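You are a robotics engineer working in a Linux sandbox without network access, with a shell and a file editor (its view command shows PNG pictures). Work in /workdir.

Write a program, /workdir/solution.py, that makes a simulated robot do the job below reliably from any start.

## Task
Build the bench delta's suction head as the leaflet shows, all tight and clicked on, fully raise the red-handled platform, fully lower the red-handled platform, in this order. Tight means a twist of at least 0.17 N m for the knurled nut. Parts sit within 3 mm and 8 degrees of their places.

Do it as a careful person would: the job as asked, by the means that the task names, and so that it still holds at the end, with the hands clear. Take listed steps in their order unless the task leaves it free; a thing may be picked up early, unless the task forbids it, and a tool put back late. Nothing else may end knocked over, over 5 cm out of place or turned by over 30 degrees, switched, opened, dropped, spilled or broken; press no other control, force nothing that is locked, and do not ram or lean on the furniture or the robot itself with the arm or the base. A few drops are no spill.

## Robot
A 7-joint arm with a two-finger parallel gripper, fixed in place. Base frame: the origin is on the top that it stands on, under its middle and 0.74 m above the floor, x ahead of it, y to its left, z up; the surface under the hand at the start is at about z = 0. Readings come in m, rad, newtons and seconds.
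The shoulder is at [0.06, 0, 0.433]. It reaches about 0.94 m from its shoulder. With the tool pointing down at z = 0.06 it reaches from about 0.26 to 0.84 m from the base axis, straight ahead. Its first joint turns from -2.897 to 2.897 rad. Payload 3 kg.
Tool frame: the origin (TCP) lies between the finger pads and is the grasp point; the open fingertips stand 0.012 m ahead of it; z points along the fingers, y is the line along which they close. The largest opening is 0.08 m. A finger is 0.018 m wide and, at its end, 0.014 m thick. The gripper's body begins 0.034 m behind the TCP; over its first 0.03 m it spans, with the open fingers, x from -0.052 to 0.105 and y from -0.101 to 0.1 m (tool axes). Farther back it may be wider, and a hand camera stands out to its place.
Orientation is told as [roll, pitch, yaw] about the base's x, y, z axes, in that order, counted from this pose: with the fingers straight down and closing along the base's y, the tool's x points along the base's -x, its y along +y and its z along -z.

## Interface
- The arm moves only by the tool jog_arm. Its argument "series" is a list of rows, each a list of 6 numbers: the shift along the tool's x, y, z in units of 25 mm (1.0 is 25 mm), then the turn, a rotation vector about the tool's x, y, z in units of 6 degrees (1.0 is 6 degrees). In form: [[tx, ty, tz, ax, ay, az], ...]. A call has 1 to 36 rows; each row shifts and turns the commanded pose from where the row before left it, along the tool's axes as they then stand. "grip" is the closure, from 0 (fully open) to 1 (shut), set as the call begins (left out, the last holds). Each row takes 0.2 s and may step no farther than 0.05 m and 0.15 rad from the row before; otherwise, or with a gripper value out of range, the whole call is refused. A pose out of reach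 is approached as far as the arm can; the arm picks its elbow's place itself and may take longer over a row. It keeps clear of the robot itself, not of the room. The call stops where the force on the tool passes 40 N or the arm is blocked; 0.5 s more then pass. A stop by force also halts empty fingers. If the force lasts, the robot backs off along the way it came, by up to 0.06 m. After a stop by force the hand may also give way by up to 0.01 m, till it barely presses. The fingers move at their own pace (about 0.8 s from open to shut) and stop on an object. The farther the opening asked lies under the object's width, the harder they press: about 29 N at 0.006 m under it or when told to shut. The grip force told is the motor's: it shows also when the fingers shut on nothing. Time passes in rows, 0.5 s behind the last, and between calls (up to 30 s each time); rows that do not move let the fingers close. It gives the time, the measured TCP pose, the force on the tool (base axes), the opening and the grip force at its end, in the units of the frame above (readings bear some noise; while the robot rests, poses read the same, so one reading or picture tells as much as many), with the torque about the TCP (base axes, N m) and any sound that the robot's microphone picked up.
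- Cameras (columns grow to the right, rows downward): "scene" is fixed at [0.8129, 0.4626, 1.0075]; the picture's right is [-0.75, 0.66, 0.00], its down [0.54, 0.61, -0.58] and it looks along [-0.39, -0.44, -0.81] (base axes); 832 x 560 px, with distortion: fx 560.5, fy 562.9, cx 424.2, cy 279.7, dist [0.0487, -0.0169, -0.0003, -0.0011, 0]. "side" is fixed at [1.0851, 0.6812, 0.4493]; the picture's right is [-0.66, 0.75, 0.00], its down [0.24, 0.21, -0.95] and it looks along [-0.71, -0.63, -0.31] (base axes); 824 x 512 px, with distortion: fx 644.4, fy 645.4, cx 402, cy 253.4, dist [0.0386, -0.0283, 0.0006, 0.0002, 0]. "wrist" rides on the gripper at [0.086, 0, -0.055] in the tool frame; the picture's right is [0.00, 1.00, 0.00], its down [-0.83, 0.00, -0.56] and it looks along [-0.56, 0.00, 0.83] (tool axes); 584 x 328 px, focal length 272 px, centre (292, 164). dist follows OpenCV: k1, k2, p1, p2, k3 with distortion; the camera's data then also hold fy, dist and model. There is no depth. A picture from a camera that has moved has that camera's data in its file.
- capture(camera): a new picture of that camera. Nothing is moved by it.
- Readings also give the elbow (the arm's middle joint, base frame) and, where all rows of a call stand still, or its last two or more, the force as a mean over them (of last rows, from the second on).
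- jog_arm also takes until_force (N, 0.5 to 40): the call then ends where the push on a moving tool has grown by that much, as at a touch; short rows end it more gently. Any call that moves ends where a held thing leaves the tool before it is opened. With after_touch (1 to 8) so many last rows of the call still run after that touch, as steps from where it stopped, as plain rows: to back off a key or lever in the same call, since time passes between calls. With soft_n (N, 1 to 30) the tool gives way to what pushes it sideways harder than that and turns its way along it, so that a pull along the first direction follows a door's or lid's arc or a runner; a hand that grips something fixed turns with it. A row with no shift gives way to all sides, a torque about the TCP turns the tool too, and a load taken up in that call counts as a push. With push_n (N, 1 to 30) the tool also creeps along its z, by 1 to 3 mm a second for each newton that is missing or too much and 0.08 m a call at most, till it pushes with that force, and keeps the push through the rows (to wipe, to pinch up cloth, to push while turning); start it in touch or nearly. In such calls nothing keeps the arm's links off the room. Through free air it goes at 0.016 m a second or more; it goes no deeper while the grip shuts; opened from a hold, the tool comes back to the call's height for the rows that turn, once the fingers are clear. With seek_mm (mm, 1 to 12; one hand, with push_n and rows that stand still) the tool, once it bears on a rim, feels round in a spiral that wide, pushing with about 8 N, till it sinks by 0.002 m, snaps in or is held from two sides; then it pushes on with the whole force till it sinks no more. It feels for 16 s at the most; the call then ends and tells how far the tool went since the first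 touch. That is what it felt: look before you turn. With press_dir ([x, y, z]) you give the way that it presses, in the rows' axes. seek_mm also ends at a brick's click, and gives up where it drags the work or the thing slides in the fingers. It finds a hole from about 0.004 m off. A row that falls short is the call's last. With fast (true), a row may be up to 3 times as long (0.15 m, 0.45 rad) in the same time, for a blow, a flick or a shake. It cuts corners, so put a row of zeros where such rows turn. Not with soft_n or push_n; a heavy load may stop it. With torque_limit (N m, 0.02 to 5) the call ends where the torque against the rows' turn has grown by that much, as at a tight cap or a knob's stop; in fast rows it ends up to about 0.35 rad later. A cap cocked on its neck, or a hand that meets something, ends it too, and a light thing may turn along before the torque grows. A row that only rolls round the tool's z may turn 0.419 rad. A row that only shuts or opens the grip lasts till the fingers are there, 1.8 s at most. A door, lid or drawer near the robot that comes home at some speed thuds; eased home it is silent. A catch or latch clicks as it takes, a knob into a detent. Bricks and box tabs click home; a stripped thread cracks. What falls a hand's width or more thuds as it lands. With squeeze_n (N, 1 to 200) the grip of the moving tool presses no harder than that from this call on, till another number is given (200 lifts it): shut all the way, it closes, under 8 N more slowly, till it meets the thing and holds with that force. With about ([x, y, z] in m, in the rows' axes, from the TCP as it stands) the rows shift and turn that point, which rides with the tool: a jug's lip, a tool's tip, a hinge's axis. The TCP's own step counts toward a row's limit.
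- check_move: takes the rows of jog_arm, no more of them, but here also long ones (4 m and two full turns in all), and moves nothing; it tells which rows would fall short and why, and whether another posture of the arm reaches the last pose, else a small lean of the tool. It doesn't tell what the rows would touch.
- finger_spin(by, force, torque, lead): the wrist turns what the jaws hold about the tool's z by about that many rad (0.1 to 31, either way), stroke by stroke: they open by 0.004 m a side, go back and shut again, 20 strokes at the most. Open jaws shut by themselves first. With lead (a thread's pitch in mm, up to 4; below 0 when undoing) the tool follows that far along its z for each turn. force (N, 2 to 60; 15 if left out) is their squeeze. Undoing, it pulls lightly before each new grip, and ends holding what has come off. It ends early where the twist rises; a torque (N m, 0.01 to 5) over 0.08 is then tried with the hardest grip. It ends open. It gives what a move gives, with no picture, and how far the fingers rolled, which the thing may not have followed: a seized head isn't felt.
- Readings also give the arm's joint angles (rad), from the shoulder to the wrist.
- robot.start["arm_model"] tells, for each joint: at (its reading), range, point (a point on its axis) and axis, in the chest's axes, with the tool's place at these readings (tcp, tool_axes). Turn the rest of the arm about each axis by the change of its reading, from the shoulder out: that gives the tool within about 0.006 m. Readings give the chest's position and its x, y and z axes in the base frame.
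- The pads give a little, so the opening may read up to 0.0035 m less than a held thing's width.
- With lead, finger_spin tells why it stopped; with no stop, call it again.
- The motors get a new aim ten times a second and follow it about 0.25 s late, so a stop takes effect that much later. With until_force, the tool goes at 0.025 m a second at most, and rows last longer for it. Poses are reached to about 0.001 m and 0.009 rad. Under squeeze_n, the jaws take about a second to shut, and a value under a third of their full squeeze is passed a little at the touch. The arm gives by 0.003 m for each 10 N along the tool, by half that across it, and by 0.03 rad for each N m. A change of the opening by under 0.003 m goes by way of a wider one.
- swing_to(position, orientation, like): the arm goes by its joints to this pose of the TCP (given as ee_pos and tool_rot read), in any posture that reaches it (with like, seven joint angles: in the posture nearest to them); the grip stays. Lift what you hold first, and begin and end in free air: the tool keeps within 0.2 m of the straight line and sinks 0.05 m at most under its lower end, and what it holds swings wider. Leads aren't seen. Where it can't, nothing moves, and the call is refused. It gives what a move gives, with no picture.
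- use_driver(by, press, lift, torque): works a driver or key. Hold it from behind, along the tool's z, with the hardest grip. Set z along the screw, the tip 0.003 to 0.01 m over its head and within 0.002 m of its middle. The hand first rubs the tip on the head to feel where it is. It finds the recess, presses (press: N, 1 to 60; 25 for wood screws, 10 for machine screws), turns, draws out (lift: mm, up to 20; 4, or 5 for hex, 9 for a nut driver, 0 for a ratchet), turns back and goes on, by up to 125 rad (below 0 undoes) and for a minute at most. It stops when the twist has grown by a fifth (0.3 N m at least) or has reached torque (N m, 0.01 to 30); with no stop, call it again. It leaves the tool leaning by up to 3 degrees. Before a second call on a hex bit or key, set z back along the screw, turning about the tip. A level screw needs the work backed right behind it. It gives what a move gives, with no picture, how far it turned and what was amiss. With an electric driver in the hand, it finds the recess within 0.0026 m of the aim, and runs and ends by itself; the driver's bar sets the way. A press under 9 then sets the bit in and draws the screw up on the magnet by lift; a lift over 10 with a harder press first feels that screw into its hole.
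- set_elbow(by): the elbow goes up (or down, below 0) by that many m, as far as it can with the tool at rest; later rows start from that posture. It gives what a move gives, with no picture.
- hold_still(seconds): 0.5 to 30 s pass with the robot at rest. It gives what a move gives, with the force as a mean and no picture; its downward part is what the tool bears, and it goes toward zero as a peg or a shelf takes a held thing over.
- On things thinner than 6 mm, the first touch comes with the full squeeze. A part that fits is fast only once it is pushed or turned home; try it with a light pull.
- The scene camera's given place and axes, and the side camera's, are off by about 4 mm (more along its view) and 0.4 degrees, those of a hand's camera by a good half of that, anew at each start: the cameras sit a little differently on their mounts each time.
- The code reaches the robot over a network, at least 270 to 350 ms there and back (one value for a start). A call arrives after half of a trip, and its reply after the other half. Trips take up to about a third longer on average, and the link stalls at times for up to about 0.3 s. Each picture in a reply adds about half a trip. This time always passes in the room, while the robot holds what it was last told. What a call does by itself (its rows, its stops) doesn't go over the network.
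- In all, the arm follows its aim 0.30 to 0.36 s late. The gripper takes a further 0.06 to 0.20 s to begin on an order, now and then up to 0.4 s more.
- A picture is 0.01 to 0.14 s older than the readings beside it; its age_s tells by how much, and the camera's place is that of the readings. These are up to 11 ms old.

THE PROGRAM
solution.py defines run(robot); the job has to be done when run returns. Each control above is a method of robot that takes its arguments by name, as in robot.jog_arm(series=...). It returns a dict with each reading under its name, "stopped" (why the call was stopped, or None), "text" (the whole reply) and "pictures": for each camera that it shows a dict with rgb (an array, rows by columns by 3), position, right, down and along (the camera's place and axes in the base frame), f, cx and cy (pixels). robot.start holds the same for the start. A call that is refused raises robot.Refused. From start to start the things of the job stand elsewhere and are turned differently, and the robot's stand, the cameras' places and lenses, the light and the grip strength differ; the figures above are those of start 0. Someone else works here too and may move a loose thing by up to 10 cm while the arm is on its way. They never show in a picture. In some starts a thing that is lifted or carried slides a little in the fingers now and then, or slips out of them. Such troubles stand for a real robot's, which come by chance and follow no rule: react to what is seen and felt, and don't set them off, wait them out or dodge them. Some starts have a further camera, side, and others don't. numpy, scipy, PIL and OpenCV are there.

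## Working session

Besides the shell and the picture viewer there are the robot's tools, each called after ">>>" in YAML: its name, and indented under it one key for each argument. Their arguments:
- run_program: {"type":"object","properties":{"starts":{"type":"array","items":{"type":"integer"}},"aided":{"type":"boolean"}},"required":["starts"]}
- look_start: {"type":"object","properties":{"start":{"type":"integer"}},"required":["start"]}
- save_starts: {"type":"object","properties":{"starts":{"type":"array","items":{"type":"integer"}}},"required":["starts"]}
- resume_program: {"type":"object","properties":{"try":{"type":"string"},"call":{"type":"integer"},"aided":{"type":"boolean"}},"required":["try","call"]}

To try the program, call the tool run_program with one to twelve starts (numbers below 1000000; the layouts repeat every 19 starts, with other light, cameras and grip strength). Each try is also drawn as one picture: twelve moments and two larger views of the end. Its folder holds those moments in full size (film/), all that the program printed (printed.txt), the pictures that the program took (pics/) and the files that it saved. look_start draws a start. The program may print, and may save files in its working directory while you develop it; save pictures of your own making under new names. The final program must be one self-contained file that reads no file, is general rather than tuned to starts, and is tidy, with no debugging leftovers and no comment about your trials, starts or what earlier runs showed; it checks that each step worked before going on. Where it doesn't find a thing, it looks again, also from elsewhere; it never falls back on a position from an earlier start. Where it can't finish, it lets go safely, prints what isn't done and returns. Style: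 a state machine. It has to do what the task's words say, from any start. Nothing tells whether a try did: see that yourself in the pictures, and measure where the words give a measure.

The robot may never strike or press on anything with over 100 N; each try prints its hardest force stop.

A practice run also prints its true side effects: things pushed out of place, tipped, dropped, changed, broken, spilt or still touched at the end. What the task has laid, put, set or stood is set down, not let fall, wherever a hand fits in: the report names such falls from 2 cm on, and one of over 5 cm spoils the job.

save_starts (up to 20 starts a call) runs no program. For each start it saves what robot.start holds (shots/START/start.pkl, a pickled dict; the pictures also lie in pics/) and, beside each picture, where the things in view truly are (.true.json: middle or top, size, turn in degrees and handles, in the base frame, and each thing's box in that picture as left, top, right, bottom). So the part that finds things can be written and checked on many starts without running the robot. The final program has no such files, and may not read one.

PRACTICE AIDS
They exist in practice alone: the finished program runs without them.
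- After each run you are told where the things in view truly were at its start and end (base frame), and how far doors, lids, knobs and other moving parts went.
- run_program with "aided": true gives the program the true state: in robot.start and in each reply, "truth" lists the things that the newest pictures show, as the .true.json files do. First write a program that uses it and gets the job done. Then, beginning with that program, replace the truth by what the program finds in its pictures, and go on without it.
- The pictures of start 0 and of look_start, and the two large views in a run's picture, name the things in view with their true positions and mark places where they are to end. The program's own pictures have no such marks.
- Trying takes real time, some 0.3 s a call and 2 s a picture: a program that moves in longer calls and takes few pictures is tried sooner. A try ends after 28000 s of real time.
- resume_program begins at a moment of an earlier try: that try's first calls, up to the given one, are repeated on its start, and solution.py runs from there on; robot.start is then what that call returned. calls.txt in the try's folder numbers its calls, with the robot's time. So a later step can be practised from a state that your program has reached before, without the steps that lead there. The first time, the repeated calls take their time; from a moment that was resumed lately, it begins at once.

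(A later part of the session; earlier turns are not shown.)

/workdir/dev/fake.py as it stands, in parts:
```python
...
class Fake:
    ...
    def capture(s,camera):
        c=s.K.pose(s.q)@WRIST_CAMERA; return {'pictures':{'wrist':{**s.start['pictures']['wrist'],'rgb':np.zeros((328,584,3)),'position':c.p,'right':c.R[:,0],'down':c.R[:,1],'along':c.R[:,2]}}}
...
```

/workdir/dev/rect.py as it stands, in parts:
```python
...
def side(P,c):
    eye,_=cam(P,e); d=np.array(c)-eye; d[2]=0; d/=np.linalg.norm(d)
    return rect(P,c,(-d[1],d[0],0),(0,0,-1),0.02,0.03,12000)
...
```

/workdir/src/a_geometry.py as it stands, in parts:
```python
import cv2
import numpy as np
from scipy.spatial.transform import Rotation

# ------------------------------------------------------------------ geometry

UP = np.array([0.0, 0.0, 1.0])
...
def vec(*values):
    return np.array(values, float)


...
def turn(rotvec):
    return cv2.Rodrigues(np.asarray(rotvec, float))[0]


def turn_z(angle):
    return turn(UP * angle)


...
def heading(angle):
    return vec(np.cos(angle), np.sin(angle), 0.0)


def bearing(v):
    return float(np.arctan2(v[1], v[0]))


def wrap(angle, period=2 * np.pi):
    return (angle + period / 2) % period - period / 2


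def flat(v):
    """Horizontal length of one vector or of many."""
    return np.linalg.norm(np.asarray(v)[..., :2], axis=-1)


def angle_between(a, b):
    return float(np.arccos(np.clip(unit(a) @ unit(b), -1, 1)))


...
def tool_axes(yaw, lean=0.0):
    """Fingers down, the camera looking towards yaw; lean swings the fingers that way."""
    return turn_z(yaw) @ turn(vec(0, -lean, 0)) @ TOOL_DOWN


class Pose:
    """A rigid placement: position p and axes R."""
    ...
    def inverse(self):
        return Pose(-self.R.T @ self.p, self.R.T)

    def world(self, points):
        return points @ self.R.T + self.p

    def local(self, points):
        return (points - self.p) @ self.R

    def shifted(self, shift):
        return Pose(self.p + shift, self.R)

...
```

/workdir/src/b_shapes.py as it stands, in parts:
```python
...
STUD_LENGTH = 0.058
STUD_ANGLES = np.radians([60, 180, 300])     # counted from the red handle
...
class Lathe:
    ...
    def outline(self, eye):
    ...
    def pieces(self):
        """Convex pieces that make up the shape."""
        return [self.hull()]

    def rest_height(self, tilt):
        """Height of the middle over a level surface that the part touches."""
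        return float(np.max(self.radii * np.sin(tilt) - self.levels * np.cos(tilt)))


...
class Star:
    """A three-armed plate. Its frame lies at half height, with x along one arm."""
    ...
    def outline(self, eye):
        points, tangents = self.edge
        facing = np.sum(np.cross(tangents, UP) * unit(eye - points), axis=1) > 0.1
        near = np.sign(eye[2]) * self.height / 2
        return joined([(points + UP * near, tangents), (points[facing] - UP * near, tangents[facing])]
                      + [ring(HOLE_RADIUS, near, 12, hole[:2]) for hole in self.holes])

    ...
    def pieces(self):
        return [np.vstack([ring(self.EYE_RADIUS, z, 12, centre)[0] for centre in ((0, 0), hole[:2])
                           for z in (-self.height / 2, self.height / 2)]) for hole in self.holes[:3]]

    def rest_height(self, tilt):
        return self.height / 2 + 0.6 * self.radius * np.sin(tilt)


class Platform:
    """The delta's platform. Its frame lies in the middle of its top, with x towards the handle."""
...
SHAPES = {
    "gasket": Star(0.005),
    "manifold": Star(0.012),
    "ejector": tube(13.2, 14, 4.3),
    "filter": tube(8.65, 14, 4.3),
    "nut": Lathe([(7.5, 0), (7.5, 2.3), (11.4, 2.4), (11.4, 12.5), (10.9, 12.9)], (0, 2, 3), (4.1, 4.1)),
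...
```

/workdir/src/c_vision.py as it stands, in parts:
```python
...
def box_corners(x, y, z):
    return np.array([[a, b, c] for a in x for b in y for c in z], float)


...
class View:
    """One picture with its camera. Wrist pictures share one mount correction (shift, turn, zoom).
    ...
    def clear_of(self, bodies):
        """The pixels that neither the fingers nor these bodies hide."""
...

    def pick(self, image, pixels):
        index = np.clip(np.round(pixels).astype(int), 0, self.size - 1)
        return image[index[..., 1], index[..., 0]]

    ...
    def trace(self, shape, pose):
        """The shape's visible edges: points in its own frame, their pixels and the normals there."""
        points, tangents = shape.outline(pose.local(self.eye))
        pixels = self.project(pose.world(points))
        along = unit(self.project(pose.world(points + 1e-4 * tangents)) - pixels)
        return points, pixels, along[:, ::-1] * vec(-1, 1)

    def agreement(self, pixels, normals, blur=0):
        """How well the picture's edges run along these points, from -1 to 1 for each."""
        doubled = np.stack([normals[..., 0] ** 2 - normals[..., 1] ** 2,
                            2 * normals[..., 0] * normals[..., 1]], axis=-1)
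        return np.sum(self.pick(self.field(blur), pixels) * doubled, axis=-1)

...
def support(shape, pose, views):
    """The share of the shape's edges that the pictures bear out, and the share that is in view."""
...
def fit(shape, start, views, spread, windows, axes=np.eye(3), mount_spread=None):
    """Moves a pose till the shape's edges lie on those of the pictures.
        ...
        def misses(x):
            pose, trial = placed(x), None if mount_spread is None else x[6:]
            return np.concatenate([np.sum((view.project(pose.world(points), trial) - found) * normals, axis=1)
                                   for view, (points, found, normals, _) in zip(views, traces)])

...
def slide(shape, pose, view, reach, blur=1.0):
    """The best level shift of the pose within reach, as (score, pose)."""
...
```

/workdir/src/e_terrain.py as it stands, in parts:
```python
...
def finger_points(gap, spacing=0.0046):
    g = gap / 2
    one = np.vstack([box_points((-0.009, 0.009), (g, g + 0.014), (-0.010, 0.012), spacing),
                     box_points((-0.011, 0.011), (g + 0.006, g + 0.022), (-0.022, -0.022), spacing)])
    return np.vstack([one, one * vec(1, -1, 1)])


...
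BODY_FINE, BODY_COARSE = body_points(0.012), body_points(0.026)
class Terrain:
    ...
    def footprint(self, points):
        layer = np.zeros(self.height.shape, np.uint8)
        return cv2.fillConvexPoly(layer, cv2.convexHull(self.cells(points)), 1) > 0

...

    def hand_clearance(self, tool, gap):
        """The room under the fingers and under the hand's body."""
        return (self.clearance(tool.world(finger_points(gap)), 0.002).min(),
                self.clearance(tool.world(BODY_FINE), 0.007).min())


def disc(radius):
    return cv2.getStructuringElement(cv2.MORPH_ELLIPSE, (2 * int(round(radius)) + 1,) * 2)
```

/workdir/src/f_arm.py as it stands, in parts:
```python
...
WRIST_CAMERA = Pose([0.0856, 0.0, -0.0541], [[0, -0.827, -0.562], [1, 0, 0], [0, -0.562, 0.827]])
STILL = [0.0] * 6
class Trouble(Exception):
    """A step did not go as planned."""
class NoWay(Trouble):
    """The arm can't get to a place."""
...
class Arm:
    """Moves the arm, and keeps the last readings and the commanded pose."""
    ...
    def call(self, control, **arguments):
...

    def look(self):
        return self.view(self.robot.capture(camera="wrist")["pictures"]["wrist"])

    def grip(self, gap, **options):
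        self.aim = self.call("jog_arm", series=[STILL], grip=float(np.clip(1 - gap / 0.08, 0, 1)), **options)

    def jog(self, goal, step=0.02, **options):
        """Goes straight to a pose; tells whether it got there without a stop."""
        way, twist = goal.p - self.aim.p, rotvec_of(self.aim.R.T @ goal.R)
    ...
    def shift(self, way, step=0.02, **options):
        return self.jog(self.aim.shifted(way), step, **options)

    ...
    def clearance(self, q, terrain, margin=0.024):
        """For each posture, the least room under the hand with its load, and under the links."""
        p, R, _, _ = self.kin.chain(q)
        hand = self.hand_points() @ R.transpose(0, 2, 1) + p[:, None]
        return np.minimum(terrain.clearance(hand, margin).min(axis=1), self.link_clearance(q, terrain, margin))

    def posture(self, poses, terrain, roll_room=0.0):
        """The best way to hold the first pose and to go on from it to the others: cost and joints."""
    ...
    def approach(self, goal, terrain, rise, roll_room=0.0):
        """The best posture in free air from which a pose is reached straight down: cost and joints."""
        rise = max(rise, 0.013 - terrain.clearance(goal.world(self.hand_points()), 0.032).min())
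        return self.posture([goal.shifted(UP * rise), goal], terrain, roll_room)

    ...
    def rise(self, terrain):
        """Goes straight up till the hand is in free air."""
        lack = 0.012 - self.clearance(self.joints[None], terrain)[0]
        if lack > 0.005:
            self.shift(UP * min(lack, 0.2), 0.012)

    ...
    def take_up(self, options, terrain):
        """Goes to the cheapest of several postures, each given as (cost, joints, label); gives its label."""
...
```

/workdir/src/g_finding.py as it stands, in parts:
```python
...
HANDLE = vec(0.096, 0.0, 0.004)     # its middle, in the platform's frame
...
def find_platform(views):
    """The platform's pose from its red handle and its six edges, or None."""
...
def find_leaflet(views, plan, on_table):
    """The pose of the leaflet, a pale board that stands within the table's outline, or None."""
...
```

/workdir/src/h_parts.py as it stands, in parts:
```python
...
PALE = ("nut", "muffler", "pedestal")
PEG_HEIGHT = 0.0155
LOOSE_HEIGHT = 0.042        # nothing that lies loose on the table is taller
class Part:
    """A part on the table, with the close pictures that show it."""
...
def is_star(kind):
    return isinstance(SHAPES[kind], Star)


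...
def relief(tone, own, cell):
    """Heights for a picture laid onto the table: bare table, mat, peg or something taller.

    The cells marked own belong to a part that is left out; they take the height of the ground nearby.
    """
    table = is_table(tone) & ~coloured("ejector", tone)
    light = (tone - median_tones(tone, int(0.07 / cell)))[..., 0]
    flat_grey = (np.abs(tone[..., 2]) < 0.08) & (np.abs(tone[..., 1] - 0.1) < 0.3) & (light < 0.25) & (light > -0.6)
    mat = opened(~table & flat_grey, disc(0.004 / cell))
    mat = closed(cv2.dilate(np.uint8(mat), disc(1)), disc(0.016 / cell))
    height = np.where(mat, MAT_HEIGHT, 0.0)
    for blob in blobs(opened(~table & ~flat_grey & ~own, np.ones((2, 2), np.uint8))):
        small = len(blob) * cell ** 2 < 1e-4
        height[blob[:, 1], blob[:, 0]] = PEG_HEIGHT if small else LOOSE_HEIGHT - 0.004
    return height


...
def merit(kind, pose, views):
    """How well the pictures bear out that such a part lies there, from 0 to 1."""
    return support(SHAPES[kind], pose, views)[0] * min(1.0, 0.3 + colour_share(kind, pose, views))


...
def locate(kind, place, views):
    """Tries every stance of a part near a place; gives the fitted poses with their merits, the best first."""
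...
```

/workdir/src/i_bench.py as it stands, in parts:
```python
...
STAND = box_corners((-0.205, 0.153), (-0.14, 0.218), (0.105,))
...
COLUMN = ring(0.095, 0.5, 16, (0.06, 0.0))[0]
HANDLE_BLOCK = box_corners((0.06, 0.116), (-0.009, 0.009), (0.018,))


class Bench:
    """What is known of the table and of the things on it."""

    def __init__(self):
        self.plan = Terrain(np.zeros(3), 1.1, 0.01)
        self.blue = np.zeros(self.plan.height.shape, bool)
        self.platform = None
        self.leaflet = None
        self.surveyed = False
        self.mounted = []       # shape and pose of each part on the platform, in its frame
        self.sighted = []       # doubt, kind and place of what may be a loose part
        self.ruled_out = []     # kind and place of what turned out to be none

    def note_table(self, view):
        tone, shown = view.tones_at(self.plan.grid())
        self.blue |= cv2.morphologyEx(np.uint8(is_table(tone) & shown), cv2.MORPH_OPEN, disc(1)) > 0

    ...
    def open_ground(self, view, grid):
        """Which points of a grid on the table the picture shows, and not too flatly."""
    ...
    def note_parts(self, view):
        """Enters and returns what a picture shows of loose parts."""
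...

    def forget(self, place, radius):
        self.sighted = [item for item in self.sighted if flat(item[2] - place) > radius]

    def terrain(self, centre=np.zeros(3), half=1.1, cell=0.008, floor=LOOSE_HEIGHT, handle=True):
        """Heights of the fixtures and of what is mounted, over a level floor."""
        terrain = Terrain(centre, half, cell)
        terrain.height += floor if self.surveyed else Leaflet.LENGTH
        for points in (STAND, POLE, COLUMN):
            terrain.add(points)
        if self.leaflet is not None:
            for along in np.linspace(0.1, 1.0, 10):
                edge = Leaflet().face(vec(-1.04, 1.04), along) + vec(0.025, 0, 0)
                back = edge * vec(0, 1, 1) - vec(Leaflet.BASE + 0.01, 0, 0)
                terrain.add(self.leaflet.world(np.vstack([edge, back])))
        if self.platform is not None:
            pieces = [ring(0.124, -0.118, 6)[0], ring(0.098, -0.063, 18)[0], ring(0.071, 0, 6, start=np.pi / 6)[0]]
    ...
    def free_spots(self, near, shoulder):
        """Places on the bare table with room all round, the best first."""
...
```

```bash
cd /workdir; python - <<'E'
import re
def sub(f,a,b):
    s=open(f).read(); assert s.count(a)==1,(f,a,s.count(a)); open(f,'w').write(s.replace(a,b))
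sub('src/e_terrain.py','''    def hand_clearance(self, tool, gap):
        """The room under the fingers and under the hand's body."""
        return (self.clearance(tool.world(finger_points(gap)), 0.002).min(),
                self.clearance(tool.world(BODY_FINE), 0.007).min())
''','''    def lack(self, tool, gaps, margin=0.002):
        """How much higher the hand must be to stay clear of everything, at each of these openings."""
        fingers = min(self.clearance(tool.world(finger_points(gap)), margin).min() for gap in gaps)
        body = self.clearance(tool.world(BODY_FINE), margin + 0.005).min()
        return float(max(0.0, 0.001 - fingers, 0.002 - body))
''')
sub('src/f_arm.py','min(lack, 0.2), 0.012','min(lack, 0.3), 0.012')
sub('src/f_arm.py','''    def look(self):
        return self.view(self.robot.capture(camera="wrist")["pictures"]["wrist"])
''','''    def look(self):
        return self.view(self.robot.capture(camera="wrist")["pictures"]["wrist"])

    def feel(self, goal, force=5, step=0.005):
        """Goes slowly towards a pose till it touches something; gives the distance that is left."""
        self.jog(goal, step, until_force=force)
        return float(np.linalg.norm(self.pose.p - goal.p))
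''')
sub('src/c_vision.py','''    def pick(self, image, pixels):''','''    def without(self, bodies):
        """The same picture, with what these bodies hide left out."""
        view = copy.copy(self)
        view.clear, view.fields = self.clear_of(bodies), {}
        return view

    def pick(self, image, pixels):''')
sub('src/a_geometry.py','import cv2\n','import copy\nimport enum\n\nimport cv2\n')
sub('src/i_bench.py','''            height[blob[:, 1], blob[:, 0]]''' if False else '''        self.surveyed = False
''','''        self.surveyed = False
        self.overviews = []     # pictures of the table from above, the newest first
''')
sub('src/i_bench.py','''    def forget(self, place, radius):
        self.sighted = [item for item in self.sighted if flat(item[2] - place) > radius]
''','''    def forget(self, place, radius):
        self.sighted = [item for item in self.sighted if flat(item[2] - place) > radius]

    def rule_out(self, kind, place):
        self.ruled_out.append((kind, place))
        self.sighted = [item for item in self.sighted if item[1] != kind or flat(item[2] - place) > 0.012]

    def stud_top(self, stud):
        return self.platform.world(Platform.studs[stud] + UP * STUD_LENGTH)

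    def enter(self, kind, stud):
        """Notes that a part now sits on a stud."""
        self.mounted.append((SHAPES[kind], seat_of(kind, stud)))
        self.outline.covered[... if is_star(kind) else stud] = SEATS[kind] + SHAPES[kind].height
''')
sub('src/i_bench.py','''        self.platform = None
''','''        self.platform = None
        self.outline = Platform()
''')
sub('src/i_bench.py','''HANDLE_BLOCK = box_corners((0.06, 0.116), (-0.009, 0.009), (0.018,))
''','''HANDLE_BLOCK = box_corners((0.06, 0.116), (-0.009, 0.009), (0.018,))
SEATS = {"gasket": 0.0, "manifold": 0.005, "ejector": 0.017, "filter": 0.017,
         "nut": 0.031, "muffler": 0.049, "cup": 0.049}      # heights of the parts' feet over the platform


def seat_of(kind, stud):
    """The pose of a mounted part in the platform's frame."""
    return Pose(Platform.studs[stud] + UP * (SEATS[kind] + SHAPES[kind].height / 2), turn_z(STUD_ANGLES[0]))
''')
sub('src/h_parts.py','''        height[blob[:, 1], blob[:, 0]] = PEG_HEIGHT if small else LOOSE_HEIGHT - 0.004
    return height''','''        height[blob[:, 1], blob[:, 0]] = PEG_HEIGHT if small else LOOSE_HEIGHT - 0.004
    return np.maximum(height, PEG_HEIGHT * cv2.dilate(np.uint8(height == PEG_HEIGHT), disc(1)))''')
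E
cat > src/j_looking.py <<'E'
from i_bench import *  #dev

# ------------------------------------------------------------------- looking

YAWS = np.radians(np.arange(0, 360, 15))


class PlatformLost(Trouble):
    """The platform is not where it was."""


def facing(pose):
    """The yaw of a tool pose, as tool_axes takes it."""
    return bearing(np.cross(pose.R[:, 1], UP))


class Scout:
    """Takes the wrist camera to where it sees what is needed."""

    def __init__(self, arm, bench):
        self.arm, self.bench = arm, bench

    def look_at(self, point, distance, lean, unlike=(), apart=np.radians(70)):
        """A picture of the point, from a side that differs from those of the views in unlike."""
        arm, terrain = self.arm, self.bench.terrain()
        outward = bearing(point - arm.kin.shoulder)
        options = []
        for farther, other_lean in ((0, 0), (0.04, 0), (0, 0.35), (0.08, 0), (0.08, 0.6), (0.16, 0.3), (0.25, 0.7)):
            for yaw in YAWS[::2] + outward:
                tool = Pose(np.zeros(3), tool_axes(yaw, lean + other_lean))
                camera = tool @ WRIST_CAMERA
                tool = tool.shifted(point - (distance + farther) * camera.axis - camera.p)
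                cost, q = arm.posture([tool], terrain)
                likeness = sum(max(0, 1 - abs(wrap(yaw - facing(view.tool))) / apart) for view in unlike)
                options.append((cost + 2 * likeness + 6 * farther + other_lean, q, tool))
            if min(option[0] for option in options) < 1.3:
                break
        arm.take_up(options, terrain)
        return arm.look()

    def sweep(self, near, radius, height, least):
        """Pictures from above, one after the other, till the table round a place has been shown."""
        bench, plan = self.bench, self.bench.plan
        grid = plan.grid()
        reach = flat(grid - self.arm.kin.shoulder)
        todo = (reach < 0.9) & ~plan.footprint(STAND) & (flat(grid - near) < radius)
        if bench.platform is not None:
            todo &= flat(grid - bench.platform.p) > 0.13
        while True:
            on_table = bench.on_table
            gain = cv2.filter2D(np.float32(todo & on_table), -1, np.float32(disc(0.5 * height / plan.cell)))
            gain *= (cv2.erode(np.uint8(on_table), disc(0.15 / plan.cell)) > 0) & (reach > 0.28) & (reach < 0.72)
            if gain.max() < least:
                return
            spot = grid.reshape(-1, 3)[np.argmax(gain / (1 + flat(grid - self.arm.pose.p)))]
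            todo &= flat(grid - spot) > 0.3 * height
            try:
                view = self.look_at(spot, height, np.radians(-25))
            except NoWay:
                todo &= flat(grid - spot) > 0.5 * height
                continue
            bench.note_table(view)
            bench.overviews = [view] + bench.overviews[:11]
            shown = cv2.erode(np.uint8(bench.open_ground(view, grid)), disc(2)) > 0
            todo &= ~(shown & (flat(grid - view.eye) < 0.8 * height) | (flat(grid - spot) < 0.5 * height) & ~on_table)
            yield view

    def calibrate(self):
        """Measures the platform from several sides, and with it how the wrist camera sits."""
        bench, views = self.bench, []
        for lean, distance in ((-25, 0.2), (0, 0.2), (-20, 0.17), (15, 0.2), (-25, 0.26)):
            view = self.look_at(bench.platform.p + UP * 0.02, distance, np.radians(lean), views[-3:])
            _, pose = slide(bench.outline, bench.platform, view, 0.015)
            bench.platform = fit(bench.outline, pose, [view], vec(0.005, 0.005, 0, 0, 0, 0.03), (5, 3))
            views.append(view)
        bench.platform = fit(bench.outline, bench.platform, views, vec(0.005, 0.005, 0.001, 0, 0, 0.03),
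                             (10, 8, 6, 4, 3, 2, 1.5, 1.5),
                             mount_spread=vec(0.003, 0.003, 0.004, 0.005, 0.005, 0.005, 0.003))
        if support(bench.outline, bench.platform, views)[0] < 0.4:
            raise PlatformLost("the close pictures don't bear out the platform's place")

    def check_platform(self, view):
        """Brings the platform's pose up to date with a close picture."""
        bench = self.bench
        view = view.without([bench.platform.world(pose.world(piece))
                             for shape, pose in bench.mounted if isinstance(shape, Lathe) for piece in shape.pieces()])
        poses = [fit(bench.outline, bench.platform, [view], vec(0.0005, 0.0005, 0, 0, 0, 0.005), (3, 2, 1.5)),
                 fit(bench.outline, slide(bench.outline, bench.platform, view, 0.008, 2.0)[1], [view],
                     vec(0.003, 0.003, 0, 0, 0, 0.05), (8, 5, 3, 2, 1.5))]
        shares = [support(bench.outline, pose, [view])[0] - 0.08 * i for i, pose in enumerate(poses)]
        note("platform", np.round(shares, 2), [np.round(bench.platform.local(pose.p)[:2] * 1000, 1) for pose in poses])  #dev
        if max(shares) < 0.3:
            raise PlatformLost("the platform is not where it was")
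        bench.platform = poses[np.argmax(shares)]

    def examine(self, kind, place):
        """Looks closely at what may be a part of this kind; gives the Part, or None."""
        views = []
        for distance, lean in ((0.22, -22), (0.16, 0), (0.16, -12), (0.15, 10)):
            views.insert(0, self.look_at(place, distance, np.radians(lean), views))
            near = [there for _, other, there in self.bench.note_parts(views[0])
                    if other == kind and flat(there - place) < SHAPES[kind].radius + 0.008]
            if len(views) == 1:
                place = min(near, key=lambda there: flat(there - place), default=place)
            found = locate(kind, place, views)
            note("examine", kind, len(views), [(round(m, 2), np.round(p.p, 4), round(np.degrees(p.tilt))) for m, p in found[:1]])  #dev
            if not found or min(found[0][0], merit(kind, found[0][1], views[:1]) + 0.1) < 0.4:
                return None
            best, part = found[0][0], Part(kind, found[0][1], views)
            place = part.pose.p
            if len(views) > 1 and best > 0.7 and part.upright:
                break
        rivals = [other for other in PALE if kind in PALE and other != kind]
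        if any(rating > best for other in rivals for rating, _ in locate(other, place, views)[:1]):
            return None
        return part if best > 0.45 else None
E
cat > src/k_handling.py <<'E'
from j_looking import *  #dev

# ------------------------------------------------------------------ handling

FINGERTIPS = {"gasket": -0.0005, "manifold": 0.0045, "ejector": 0.002, "filter": 0.002,
              "nut": 0.0035, "muffler": 0.004, "cup": 0.0045}      # their height over the part's foot
CLICKING = ("muffler", "cup")
EITHER_WAY_UP = ("filter", "ejector")
LEANS = np.radians(np.arange(-45, 31, 5))
THREAD_START = 0.038        # where the foot of a loose nut rests, over the platform
THREAD_PITCH = 1.25
NUT_TORQUE = 0.26
HANDLE_WIDTH = 0.016
STROKE = 0.06               # the platform's whole way up


class Gone(Trouble):
    """A part is no longer where it was seen."""


def grip_width(kind):
    return 2 * (Star.ARM_HALF_WIDTH if is_star(kind) else SHAPES[kind].radius)


def tip_depth(R):
    """How far the lowest corner of the fingertips lies under the TCP."""
    return 0.012 * abs(R[2, 2]) + 0.009 * abs(R[2, 0])


def setting_costs(kind, axis):
    """For each lean, how poorly a part ends that is set down with this axis in the tool frame.

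    Near enough to upright it rights itself; failing that it had best lie on its side.
    """
    shape = SHAPES[kind]
    tilts = np.array([angle_between(tool_axes(0, lean) @ axis, UP) for lean in LEANS])
    if kind in EITHER_WAY_UP:
        tilts = np.minimum(tilts, np.pi - tilts)
    steady = 0.2 if is_star(kind) else 0.55 * np.arctan(shape.radii[0] / (0.55 * shape.height))
    return np.where(tilts < steady, tilts / steady, 4 + 3 * np.abs(tilts - np.pi / 2)) + 0.5 * LEANS ** 2


def grasps(part):
    """Tool poses that close on a part, each with a penalty."""
    shape, pose = part.shape, part.pose
    if is_star(part.kind):
        return [(4 * abs(lean), Pose(foot + UP * (FINGERTIPS[part.kind] + tip_depth(R)), R))
                for arm in STUD_ANGLES - STUD_ANGLES[0] for side in (0, np.pi) for lean in LEANS[1::2]
                for R in [pose.R @ tool_axes(arm + side, lean)]
                for foot in [pose.world(0.027 * heading(arm) - UP * shape.height / 2)]]
    standing = np.sin(pose.tilt) < 0.01
    foot = pose.p + 0.2 * shape.height * pose.axis * vec(1, 1, 0) - UP * shape.rest_height(pose.tilt)
    foot += UP * (FINGERTIPS[part.kind] if standing else 0.0015)
    found = []
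    for yaw in YAWS if standing else bearing(pose.axis) + vec(0, np.pi):
        for lean in LEANS[1::2] if part.upright else LEANS:
            R = tool_axes(yaw, lean)
            penalty = 4 * abs(lean) if part.upright else setting_costs(part.kind, pose.axis @ R).min() + 0.5 * lean ** 2
            found.append((penalty, Pose(foot + UP * tip_depth(R), R)))
    return found


class Hand:
    """Picks parts up, sets them down and mounts them, and works the platform's handle."""

    def __init__(self, arm, bench, scout):
        self.arm, self.bench, self.scout = arm, bench, scout
        self.kind = None        # of the part that was picked up last
        self.grasp = None       # its pose in the tool frame
        self.misses = []        # tool poses at which a grasp has failed

    @property
    def holding(self):
        return len(self.arm.load) > 0

    def hold(self, kind, grasp):
        self.kind, self.grasp = kind, grasp
        self.arm.load = grasp.world(SHAPES[kind].hull()[::3])

    def release(self):
        self.arm.load = self.arm.load[:0]
        self.arm.grip(min(self.arm.gap + 0.012, 0.08))

    def past_load(self, view):
        """A view with the held part left out."""
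        return view.without([(view.tool @ self.grasp).world(piece) for piece in SHAPES[self.kind].pieces()])

    # ---- taking

    def grasp_options(self, part):
        """The grasps that the ground and the arm allow, as take_up needs them."""
        arm, bench, width = self.arm, self.bench, grip_width(part.kind)
        ground, terrain = bench.ground(part.pose.p, part.views, part), bench.terrain()
        middle = np.sin(part.pose.tilt) > 0.25 and not is_star(part.kind)
        limit = part.pose.p[2] - 0.003 if middle else part.pose.p[2] + max(0.0, part.shape.height / 2 - 0.005)
        options, least = [], np.inf
        for penalty, tool in sorted(grasps(part), key=lambda item: item[0]):
            if penalty + 0.4 > least:
                break
            penalty += 2 * sum(flat(miss.p - tool.p) < 0.01 and abs(miss.R[:, 1] @ tool.R[:, 1]) > 0.85
                               and miss.axis @ tool.axis > 0.99 for miss in self.misses)
            for spare, tight in ((0.012, 0.0), (0.007, 0.5)):
                gaps = (width, width + spare)
                lack = ground.lack(tool, gaps)
                if lack == 0 or tool.p[2] + lack - tip_depth(tool.R) < limit:
                    crowded = ground.lack(tool.shifted(UP * lack), gaps, 0.006) > 0.002
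                    cost, q = arm.approach(tool.shifted(UP * lack), terrain, 0.05)
                    cost += penalty + tight + 0.4 * crowded + 80 * lack
                    options.append((cost, q, (tool.shifted(UP * lack), gaps[1])))
                    least = min(least, cost)
        return options

    def pick(self, part):
        arm, kind, width = self.arm, part.kind, grip_width(part.kind)
        tool, opening = arm.take_up(self.grasp_options(part), self.bench.terrain())
        arm.grip(opening)
        if arm.pose.p[2] - tool.p[2] > 0.06:
            arm.feel(tool.shifted(UP * 0.05), 6, 0.01)
        view = arm.look()
        pose = fit(part.shape, part.pose, [view], vec(0.002, 0.002, 0, 0, 0, 0.02 * is_star(kind)), (4, 3, 2, 1.5))
        note("hover", round(merit(kind, pose, [view]), 2), np.round((pose.p - part.pose.p) * 1000, 1), "lean", round(np.degrees(angle_between(tool.axis, -UP))), "opening", round(opening - width, 3), "tips", round(tool.p[2] - tip_depth(tool.R), 4))  #dev
        if merit(kind, pose, [view]) < 0.3:
            self.bench.note_parts(view)
            raise Gone(f"the {kind} is no longer where it was")
        grasp = tool.inverse() @ part.pose
        tool = pose @ grasp.inverse()
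        self.misses.append(tool)
        above = tool.shifted(UP * (part.shape.height + 0.004))
        if arm.feel(above) > 0.006:
            raise Trouble("the hand met something on its way down")
        arm.reach(above)
        if arm.feel(tool, 4, 0.003) > 0.003:
            raise Trouble("the fingers met something beside the part")
        if arm.stopped:
            arm.shift(UP * 0.001)
        grasp = grasp.shifted(-tool.local(arm.pose.p) * vec(1, 0, 1))
        arm.grip(0)
        if not -0.006 < arm.gap - width < 0.002:
            arm.grip(opening)
            raise Gone(f"the fingers did not close on the {kind}")
        self.misses.pop()
        self.hold(kind, grasp)
        self.bench.forget(part.pose.p, part.shape.radius)
        arm.shift(UP * 0.025, 0.006)

    def check_grasp(self, view):
        """Measures how the part sits in the fingers now."""
        shape, start = SHAPES[self.kind], view.tool @ self.grasp
        pivot, hinge = view.tool.world(UP * 0.007), view.tool.R[:, 1]
        slid = [Pose(pivot + turn(hinge * angle) @ (start.p - pivot) - UP * drop, turn(hinge * angle) @ start.R)
                for drop in np.arange(-0.002, 0.011, 0.001) for angle in np.radians(np.arange(-24, 25, 3))]
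        slid = max(slid, key=lambda pose: view.agreement(*view.trace(shape, pose)[1:], 1.0).mean())
        star = is_star(self.kind)
        poses = [fit(shape, start, [view], vec(0.0007, 0.0004, 0.0007, 0.005 * star, 0.01, 0.01 * star), (3, 2, 1.5), view.tool.R),
                 fit(shape, slid, [view], vec(0.001, 0.0004, 0.002, 0.01 * star, 0.05, 0.02 * star), (4, 3, 2, 1.5), view.tool.R)]
        shares = [support(shape, pose, [view])[0] - 0.08 * i for i, pose in enumerate(poses)]
        note("in hand", np.round(shares, 2), [(np.round(view.tool.R.T @ (pose.p - start.p) * 1000, 1), round(np.degrees(angle_between(pose.axis, start.axis)), 1)) for pose in poses])  #dev
        if max(shares) > 0.3:
            self.hold(self.kind, view.tool.inverse() @ poses[np.argmax(shares)])

    # ---- setting down

    def setting_options(self, spot, ground):
        arm, shape, terrain = self.arm, SHAPES[self.kind], self.bench.terrain()
        hull, costs = self.grasp.world(shape.hull()), setting_costs(self.kind, self.grasp.axis)
        options = []
        for i in np.argsort(costs)[:3]:
            for yaw in YAWS:
                R = tool_axes(yaw, LEANS[i])
                tool = Pose(spot - R @ self.grasp.p * vec(1, 1, 0), R)
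                tool.p[2] = self.bench.level + max(tip_depth(R), -(hull @ R[2]).min())
                lack = ground.lack(tool, (arm.gap, arm.gap + 0.012), 0.006)
                if lack < 0.004 and ground.clearance(tool.world(hull), 0.012).min() > -0.002:
                    cost, q = arm.approach(tool, terrain, 0.04)
                    options.append((cost + costs[i] + 80 * lack, q, tool))
        return options

    def set_down(self):
        """Sets the held part down on the bare table, as upright as it can; gives the place."""
        arm, bench = self.arm, self.bench
        for _, spot in zip(range(5), bench.free_spots(arm.pose.p, arm.kin.shoulder)):
            try:
                view = self.scout.look_at(spot, 0.26, np.radians(-22))
                self.check_grasp(view)
                ground = bench.ground(spot, [self.past_load(view)] + bench.overviews)
                tool = arm.take_up(self.setting_options(spot, ground), bench.terrain())
            except NoWay:
                continue
            arm.feel(tool.shifted(UP * 0.008))
            left = arm.feel(tool.shifted(-UP * 0.004), 2.5, 0.001)
            note("set down", np.round(spot, 3), "left", round(left, 4), "lean", round(np.degrees(angle_between(tool.axis, -UP))), "tilt", round(np.degrees((tool @ self.grasp).tilt)))  #dev
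            if left < 0.016:
                arm.shift(UP * 0.0007)
                place = (arm.pose @ self.grasp).p
                self.release()
                arm.shift(UP * 0.03, 0.006)
                return place
        raise NoWay("no free place to set the part down")

    # ---- mounting

    def over_stud(self, stud, yaw):
        """The tool's pose with the held part's foot on the stud's tip."""
        top = self.bench.stud_top(stud) + UP * SHAPES[self.kind].height / 2
        return Pose(top, self.bench.platform.R @ turn_z(yaw)) @ self.grasp.inverse()

    def mounting_options(self, stud, depth):
        arm, bench = self.arm, self.bench
        near, terrain = bench.terrain(bench.platform.p, 0.25, 0.002, floor=0.0), bench.terrain()
        gap = max(arm.gap, 0.02)
        options = []
        for yaw in STUD_ANGLES if is_star(self.kind) else YAWS:
            home = self.over_stud(stud, yaw).shifted(-UP * depth)
            lack = near.lack(home, (gap, gap + 0.012))
            if lack <= (0.0 if self.kind in CLICKING else min(0.018, depth - 0.012)):
                cost, q = arm.approach(home.shifted(UP * lack), terrain, depth - lack + 0.018, 1.7 * (self.kind == "nut"))
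                options.append((cost + 40 * lack, q, yaw))
        return options

    def seek(self, push):
        """Feels for the hole, and pushes the part on."""
        down = (-UP @ self.arm.pose.R).tolist()
        self.arm.call("jog_arm", series=[STILL] * 3, push_n=push, seek_mm=4, press_dir=down)

    def is_fast(self):
        """Tries the held part with a light pull."""
        return self.arm.feel(self.arm.aim.shifted(UP * 0.005), 3, 0.001) > 0.0025

    def mount(self, stud):
        """Puts the held part on its stud, and lets go only once it is well on."""
        arm, bench, kind = self.arm, self.bench, self.kind
        depth = STUD_LENGTH - (THREAD_START if kind == "nut" else SEATS[kind])
        yaw = arm.take_up(self.mounting_options(stud, depth), bench.terrain())
        view = arm.look()
        self.check_grasp(view)
        self.scout.check_platform(self.past_load(view))
        top = self.over_stud(stud, yaw)
        near, gap = bench.terrain(bench.platform.p, 0.25, 0.002, floor=0.0), max(arm.gap, 0.02)
        lack = near.lack(top.shifted(-UP * (depth + 0.002)), (gap, gap + 0.012))
        if lack > (0.002 if kind in CLICKING else 0.021):
            raise NoWay(f"the hand doesn't fit as it holds the {kind}")
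        goal = top.shifted(-UP * (depth + 0.002 - lack))
        arm.reach(top.shifted(UP * 0.004))
        arm.clicked = False

        def home():
            note("  mount", "sunk", round((top.p[2] - arm.pose.p[2]) * 1000, 1), "of", round((depth - lack) * 1000, 1), "aside", np.round((arm.pose.p - top.p)[:2] * 1000, 1), arm.clicked, arm.reading["wrist_force"])  #dev
            return arm.clicked if kind in CLICKING else arm.pose.p[2] - goal.p[2] < 0.007

        arm.feel(goal, 6, 0.002)
        if not home():
            self.seek(12 if kind in CLICKING else 8)
        if not (home() or kind in CLICKING and arm.pose.p[2] < top.p[2] - 0.005 and self.is_fast()):
            arm.jog(Pose(vec(*arm.pose.p[:2], top.p[2] + 0.015), arm.pose.R), 0.004, until_force=15)
            raise Trouble(f"the {kind} did not go home on its stud")
        self.release()
        arm.jog(Pose(vec(*arm.pose.p[:2], top.p[2] + 0.02), arm.pose.R), 0.008, until_force=6)

    def tighten(self, stud):
        """Spins a nut down its stud and tightens it."""
        arm, bench = self.arm, self.bench
        terrain = bench.terrain()
        height = FINGERTIPS["nut"] + 0.012
        place = bench.stud_top(stud) + UP * (THREAD_START - STUD_LENGTH + height)
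        tools = [Pose(place, tool_axes(yaw)) for yaw in np.append(facing(arm.pose), YAWS)]
        tool = arm.take_up([(*arm.approach(tool, terrain, 0.022, 1.7), tool) for tool in tools], terrain)
        arm.grip(grip_width("nut") + 0.012)
        arm.reach(tool.shifted(UP * 0.022))
        if arm.feel(tool, 4, 0.003) > 0.003:
            raise Trouble("the fingers met something beside the nut")
        for _ in range(3):
            arm.call("finger_spin", by=20.0, force=15, torque=NUT_TORQUE, lead=THREAD_PITCH)
            note("spin", {k: v for k, v in arm.reading.items() if k in ("stopped", "fingers rolled", "strokes", "ee_pos", "torque", "heard", "finger_gap")}, arm.reading["text"][:600])  #dev
            if arm.stopped:
                break
        arm.grip(grip_width("nut") + 0.012)
        arm.feel(arm.pose.shifted(UP * 0.03), 6, 0.008)

    # ---- the platform

    def take_handle(self):
        arm, bench = self.arm, self.bench
        self.scout.check_platform(self.scout.look_at(bench.platform.p + UP * 0.02, 0.22, np.radians(-20)))
        near, terrain = bench.terrain(bench.platform.p, 0.3, 0.002, floor=0.0, handle=False), bench.terrain()
        opening = HANDLE_WIDTH + 0.016
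        options = []
        for yaw in (0, np.pi):
            for lean in LEANS[1::2]:
                tool = bench.platform @ Pose(HANDLE + vec(0.002, 0, 0.006), tool_axes(yaw, lean))
                if near.lack(tool, (HANDLE_WIDTH, opening), 0.004) == 0:
                    cost, q = arm.approach(tool, terrain, STROKE + 0.01)
                    options.append((cost + abs(lean), q, tool))
        tool = arm.take_up(options, terrain)
        arm.grip(opening)
        arm.feel(tool.shifted(UP * 0.025))
        arm.reach(tool.shifted(UP * 0.025))
        if arm.feel(tool, 4, 0.003) > 0.003:
            raise Trouble("the fingers met something beside the handle")
        arm.grip(0)
        note("handle", arm.gap, np.round(tool.axis, 2), arm.reading["wrist_force"])  #dev
        if abs(arm.gap - HANDLE_WIDTH) > 0.005:
            arm.grip(opening)
            raise Trouble("the fingers did not close on the handle")
E
python - <<'E'
s=open('/workdir/src/a_geometry.py').read()
if 'def note' not in s:
    s=s.replace("from scipy.spatial.transform import Rotation\n","from scipy.spatial.transform import Rotation\nnote = print  #dev\n")
    open('/workdir/src/a_geometry.py','w').write(s)
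E
cat > /workdir/dev/tap.py <<'E'
import sys,pickle,time; sys.path.insert(0,'/workdir/src')
import numpy as np
np.set_printoptions(precision=4,suppress=True,linewidth=200,legacy='1.25')
class Tap:
    """wraps robot, logs"""
    def __init__(s,robot,verbose=False): s.r=robot; s.start=robot.start; s.Refused=robot.Refused; s.log=[]; s.last=robot.start; s.truth=robot.start.get('truth'); s.n=0; s.verbose=verbose; s.calls=[]
    def __getattr__(s,name):
        def f(**k):
            try: x=getattr(s.r,name)(**k)
            except s.r.Refused as e: print('   REFUSED',name,str(e)[:100]); raise
            finally: s.n+=1
            if 'ee_pos' in x: s.last=x
            r={a:b for a,b in s.last.items() if a not in('truth','pictures','arm_model')}
            s.calls.append((s.n,name,k,r))
            st=x.get('stopped') or ''
            if s.verbose and name!='capture' or x.get('heard') or st and 'as much as was asked' not in st: print('   #%d'%s.n,name,{a:b for a,b in k.items() if a not in('series','like','position','orientation','press_dir')},st[:90],x.get('heard') or '',x['ee_pos'],x['wrist_force'],x['finger_gap'])
            if x.get('truth'): s.truth=x['truth']
            if name=='capture': s.log.append(dict(n=s.n,pic=x['pictures'][k['camera']],cam=k['camera'],truth=x.get('truth'),reading=r))
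            return x
        return f
E
cat > /workdir/solution.py <<'E'
import sys; sys.path.insert(0,'/workdir/dev')
from tap import *
from k_handling import *
def run(robot):
    tap=Tap(robot); arm=Arm(tap); bench=Bench(); sc=Scout(arm,bench); hand=Hand(arm,bench,sc)
    P=robot.start['pictures']; V=[View(P[c]) for c in ('scene','side') if c in P]+[arm.view(P['wrist'])]
    for v in V: bench.note_table(v)
    bench.platform=find_platform(V); bench.leaflet=find_leaflet(V,bench.plan,bench.on_table); bench.surveyed=True
    sc.calibrate()
    for k,s in (('gasket',3),('manifold',3),('cup',0),('cup',1),('cup',2),('muffler',3)): bench.mounted.append((SHAPES[k],seat_of(k,s)))
    hand.take_handle(); tap.verbose=True
    def tr(): arm.look(); print([ {k:v for k,v in t.items() if k in('name','centre','moves','yaw','tilt')} for t in tap.truth if 'delta' in t['name'] or 'platform' in t['name']])
    tr()
    for i in range(4):
        arm.feel(arm.aim.shifted(UP*0.012),12,0.003); print(arm.reading['torque'])
    tr()
    arm.feel(arm.aim.shifted(UP*0.02),8,0.002); arm.call('hold_still',seconds=0.5); print(arm.reading['mean force'],arm.reading['torque']); tr()
    for i in range(4):
        arm.feel(arm.aim.shifted(-UP*0.012),12,0.003); print(arm.reading['torque'])
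    arm.feel(arm.aim.shifted(-UP*0.02),8,0.002); arm.call('hold_still',seconds=0.5); print(arm.reading['mean force'],arm.reading['torque']); tr()
    hand.release(); arm.shift(UP*0.1); tr()
E
cd /workdir; python -c "import solution"
```

```text
(no output)
```

>>> run_program:
  starts: [7,9]
  aided: true

```text
start 7: the program ran to its end; ended at 85 s after 40 calls; force stops 0; side effects: none; picture: runs/016_start7/film.png
truly, at the start (base frame, m): bench delta middle [0.315, 0.195, 0.035], turned 135.0 degrees; star gasket middle [0.587, 0.07, 0.023], turned 130.0 degrees; star manifold middle [0.483, -0.017, 0.026], turned 130.0 degrees; brass filter middle [0.008, 0.34, 0.008], turned 129.0 degrees; brass filter middle [0.138, 0.354, 0.015], turned 134.0 degrees; brass filter middle [0.385, 0.368, 0.007], turned -171.0 degrees; blue ejector middle [0.046, 0.539, 0.007], turned 16.0 degrees; knurled nut middle [0.342, 0.43, 0.007], turned -133.0 degrees; knurled nut middle [0.228, 0.547, 0.007], turned 111.0 degrees; knurled nut middle [0.194, 0.432, 0.015], turned -19.0 degrees; knurled nut middle [0.157, 0.585, 0.007], turned 1.0 degrees; small suction cup middle [-0.001, 0.474, 0.014], turned -90.0 degrees; small suction cup middle [0.075, 0.589, 0.014], turned -174.0 degrees; small suction cup middle [0.113, 0.307, 0.022], turned -107.0 degrees; white muffler middle [0.247, 0.494, 0.011], turned -157.0 degrees; red-handled platform middle [0.324, 0.204, 0.137], slid to 0.0001 (shut 0.0, open 0.06)
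truly, at the end (base frame, m): bench delta middle [0.315, 0.195, 0.035], turned 135.0 degrees; star gasket middle [0.587, 0.07, 0.023], turned 130.0 degrees; star manifold middle [0.483, -0.017, 0.026], turned 130.0 degrees; brass filter middle [0.008, 0.34, 0.008], turned 129.0 degrees; brass filter middle [0.138, 0.354, 0.015], turned 134.0 degrees; brass filter middle [0.385, 0.368, 0.007], turned -171.0 degrees; blue ejector middle [0.046, 0.539, 0.007], turned 16.0 degrees; knurled nut middle [0.342, 0.43, 0.007], turned -133.0 degrees; knurled nut middle [0.228, 0.547, 0.007], turned 111.0 degrees; knurled nut middle [0.194, 0.432, 0.015], turned -19.0 degrees; knurled nut middle [0.157, 0.585, 0.007], turned 1.0 degrees; small suction cup middle [-0.001, 0.474, 0.014], turned -90.0 degrees; small suction cup middle [0.075, 0.589, 0.014], turned -174.0 degrees; small suction cup middle [0.113, 0.307, 0.022], turned -107.0 degrees; white muffler middle [0.247, 0.494, 0.011], turned -157.0 degrees; red-handled platform middle [0.324, 0.204, 0.137], slid to 0.0005 (shut 0.0, open 0.06)
truly, parts that move: red-handled platform slides from 0 (shut) to 60 (open) mm: 0.1 at the start, 0.1 to 60 on the way, 0.5 at the end
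handle 0.0158 [ 0.  0. -1.] [0.2, 0.4, 0.2]
[{'name': 'bench delta', 'centre': [0.315, 0.195, 0.035], 'yaw': 135.0, 'tilt': 0}, {'name': 'red-handled platform', 'centre': [0.324, 0.204, 0.137], 'moves': 'slides'}]
   #23 jog_arm {'until_force': 12}   [0.3839, 0.2639, 0.1579] [0.5, 1.0, -2.3] 0.0158
[0.12, 0.07, 0.0]
   #24 jog_arm {'until_force': 12}   [0.3837, 0.2639, 0.1704] [3.1, 1.4, -0.6] 0.0158
[0.08, 0.16, -0.01]
   #25 jog_arm {'until_force': 12}   [0.3838, 0.2638, 0.1825] [0.0, -0.1, -0.3] 0.0158
[-0.01, 0.1, -0.11]
   #26 jog_arm {'until_force': 12}   [0.384, 0.264, 0.1946] [-0.5, 0.8, -2.4] 0.0158
[0.03, 0.16, -0.03]
[{'name': 'bench delta', 'centre': [0.315, 0.195, 0.035], 'yaw': 135.0, 'tilt': 0}, {'name': 'red-handled platform', 'centre': [0.324, 0.204, 0.184], 'moves': 'slides'}]
   #28 jog_arm {'until_force': 8} stopped in row 8: the force on the tool changed by as much as was asked; the commanded pos  [0.384, 0.2639, 0.2072] [-0.4, 0.8, -1.2] 0.0158
   #29 hold_still {'seconds': 0.5}   [0.384, 0.2639, 0.2072] [0.4, 0.3, -4.5] 0.0158
[0.1, 0.46, -3.2] [0.16, -0.25, -0.12]
[{'name': 'bench delta', 'centre': [0.315, 0.195, 0.035], 'yaw': 135.0, 'tilt': 0}, {'name': 'red-handled platform', 'centre': [0.324, 0.204, 0.197], 'moves': 'slides'}]
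   #31 jog_arm {'until_force': 12}   [0.3838, 0.2641, 0.1973] [1.6, -1.8, 2.3] 0.0158
[-0.02, 0.07, -0.08]
   #32 jog_arm {'until_force': 12}   [0.3839, 0.2641, 0.1852] [-0.9, -3.8, 3.7] 0.0158
[-0.13, -0.14, -0.1]
   #33 jog_arm {'until_force': 12}   [0.3839, 0.2639, 0.1732] [0.2, -3.1, 1.6] 0.0158
[-0.07, -0.22, -0.09]
   #34 jog_arm {'until_force': 12}   [0.3839, 0.2638, 0.1615] [-0.4, -3.4, 2.8] 0.0158
[0.12, 0.02, -0.03]
   #35 jog_arm {'until_force': 8} stopped in row 10: the force on the tool changed by as much as was asked; the commanded po  [0.384, 0.2639, 0.1472] [0.1, 0.4, -0.7] 0.0158
   #36 hold_still {'seconds': 0.5}   [0.384, 0.2639, 0.1475] [-0.4, 0.1, -1.9] 0.0158
[-0.19, 0.19, -1.73] [-0.16, -0.28, -0.11]
[{'name': 'bench delta', 'centre': [0.315, 0.195, 0.035], 'yaw': 135.0, 'tilt': 0}, {'name': 'red-handled platform', 'centre': [0.324, 0.204, 0.137], 'moves': 'slides'}]
   #38 jog_arm {'grip': 0.6525}   [0.3838, 0.2649, 0.1468] [-0.4, 0.1, -0.6] 0.028
   #39 jog_arm {}   [0.3829, 0.2657, 0.2466] [-0.2, 0.4, -0.3] 0.028
[{'name': 'bench delta', 'centre': [0.315, 0.195, 0.035], 'yaw': 135.0, 'tilt': 0}, {'name': 'red-handled platform', 'centre': [0.324, 0.204, 0.137], 'moves': 'slides'}]

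start 9: the program ran to its end; ended at 76 s after 39 calls; force stops 0; side effects: none; picture: runs/016_start9/film.png
truly, at the start (base frame, m): bench delta middle [0.26, -0.185, 0.035], turned 90.0 degrees; star gasket middle [0.327, -0.431, 0.023], turned 103.0 degrees; star manifold middle [0.195, -0.461, 0.026], turned 103.0 degrees; brass filter middle [0.284, 0.203, 0.007], turned -8.0 degrees; brass filter middle [0.454, -0.192, 0.007], turned -3.0 degrees; brass filter middle [0.354, 0.144, 0.015], turned 0.0 degrees; blue ejector middle [0.416, 0.077, 0.015], turned -104.0 degrees; knurled nut middle [0.154, 0.235, 0.007], turned 94.0 degrees; knurled nut middle [0.478, 0.011, 0.007], turned -11.0 degrees; knurled nut middle [0.441, -0.133, 0.007], turned 33.0 degrees; knurled nut middle [0.282, 0.099, 0.015], turned -177.0 degrees; small suction cup middle [0.24, 0.124, 0.022], turned -5.0 degrees; small suction cup middle [0.259, 0.023, 0.022], turned -87.0 degrees; small suction cup middle [0.317, 0.027, 0.022], turned 37.0 degrees; white muffler middle [0.391, 0.247, 0.011], turned -138.0 degrees; red-handled platform middle [0.273, -0.185, 0.137], slid to 0.0001 (shut 0.0, open 0.06)
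truly, at the end (base frame, m): bench delta middle [0.26, -0.185, 0.035], turned 90.0 degrees; star gasket middle [0.327, -0.431, 0.023], turned 103.0 degrees; star manifold middle [0.195, -0.461, 0.026], turned 103.0 degrees; brass filter middle [0.284, 0.203, 0.007], turned -8.0 degrees; brass filter middle [0.454, -0.192, 0.007], turned -3.0 degrees; brass filter middle [0.354, 0.144, 0.015], turned 0.0 degrees; blue ejector middle [0.416, 0.077, 0.015], turned -104.0 degrees; knurled nut middle [0.154, 0.235, 0.007], turned 94.0 degrees; knurled nut middle [0.478, 0.011, 0.007], turned -11.0 degrees; knurled nut middle [0.441, -0.133, 0.007], turned 33.0 degrees; knurled nut middle [0.282, 0.099, 0.015], turned -177.0 degrees; small suction cup middle [0.24, 0.124, 0.022], turned -5.0 degrees; small suction cup middle [0.259, 0.023, 0.022], turned -87.0 degrees; small suction cup middle [0.317, 0.027, 0.022], turned 37.0 degrees; white muffler middle [0.391, 0.247, 0.011], turned -138.0 degrees; red-handled platform middle [0.273, -0.185, 0.137], slid to 0.0 (shut 0.0, open 0.06)
truly, parts that move: red-handled platform slides from 0 (shut) to 60 (open) mm: 0.1 at the start, 0 to 60 on the way, 0 at the end
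-0.5  -0.   -0.87] [-0.5, 1.2, 0.3]
[{'name': 'bench delta', 'centre': [0.26, -0.185, 0.035], 'yaw': 90.0, 'tilt': 0}, {'name': 'red-handled platform', 'centre': [0.273, -0.185, 0.137], 'moves': 'slides'}]
   #22 jog_arm {'until_force': 12}   [0.3584, -0.1852, 0.159] [-1.0, -2.3, -1.4] 0.016
[-0.03, 0.03, -0.13]
   #23 jog_arm {'until_force': 12}   [0.3583, -0.185, 0.1726] [3.7, -2.7, -1.7] 0.016
[0.05, 0.06, -0.14]
   #24 jog_arm {'until_force': 12}   [0.3585, -0.185, 0.1836] [0.5, -4.9, -1.7] 0.016
[-0.02, 0.04, -0.14]
   #25 jog_arm {'until_force': 12}   [0.3583, -0.185, 0.1958] [-2.8, -2.6, -2.1] 0.016
[-0.01, 0.02, -0.18]
[{'name': 'bench delta', 'centre': [0.26, -0.185, 0.035], 'yaw': 90.0, 'tilt': 0}, {'name': 'red-handled platform', 'centre': [0.273, -0.185, 0.185], 'moves': 'slides'}]
   #27 jog_arm {'until_force': 8} stopped in row 8: the force on the tool changed by as much as was asked; the commanded pos  [0.3583, -0.1849, 0.2077] [0.1, -0.9, -0.3] 0.016
   #28 hold_still {'seconds': 0.5}   [0.3583, -0.1849, 0.2077] [0.0, 0.1, 0.2] 0.016
[-0.14, -0.48, 0.05] [0.01, 0.02, -0.01]
[{'name': 'bench delta', 'centre': [0.26, -0.185, 0.035], 'yaw': 90.0, 'tilt': 0}, {'name': 'red-handled platform', 'centre': [0.273, -0.185, 0.197], 'moves': 'slides'}]
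   #30 jog_arm {'until_force': 12}   [0.3584, -0.1849, 0.1967] [-1.6, 2.9, 3.3] 0.016
[-0.06, -0.04, -0.08]
   #31 jog_arm {'until_force': 12}   [0.3584, -0.1851, 0.1845] [-1.3, -2.7, 3.1] 0.016
[-0.01, -0.02, 0.0]
   #32 jog_arm {'until_force': 12}   [0.3584, -0.1852, 0.1723] [-0.6, -2.2, 2.4] 0.016
[-0.03, -0.02, -0.04]
   #33 jog_arm {'until_force': 12}   [0.3584, -0.185, 0.1601] [-3.0, -4.4, 3.5] 0.016
[-0.07, -0.03, -0.02]
   #34 jog_arm {'until_force': 8} stopped in row 9: the force on the tool changed by as much as was asked; the commanded pos  [0.3584, -0.185, 0.1477] [0.7, 0.5, 0.0] 0.016
   #35 hold_still {'seconds': 0.5}   [0.3584, -0.185, 0.1477] [-4.0, -0.6, 1.4] 0.016
[-2.91, -0.31, 1.18] [-0.06, 0.0, -0.01]
[{'name': 'bench delta', 'centre': [0.26, -0.185, 0.035], 'yaw': 90.0, 'tilt': 0}, {'name': 'red-handled platform', 'centre': [0.273, -0.185, 0.137], 'moves': 'slides'}]
   #37 jog_arm {'grip': 0.65}   [0.3584, -0.185, 0.1477] [0.2, 0.1, -0.6] 0.0278
   #38 jog_arm {}   [0.3581, -0.1826, 0.2485] [-0.1, 0.1, 0.0] 0.0278
[{'name': 'bench delta', 'centre': [0.26, -0.185, 0.035], 'yaw': 90.0, 'tilt': 0}, {'name': 'red-handled platform', 'centre': [0.273, -0.185, 0.137], 'moves': 'slides'}]
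```

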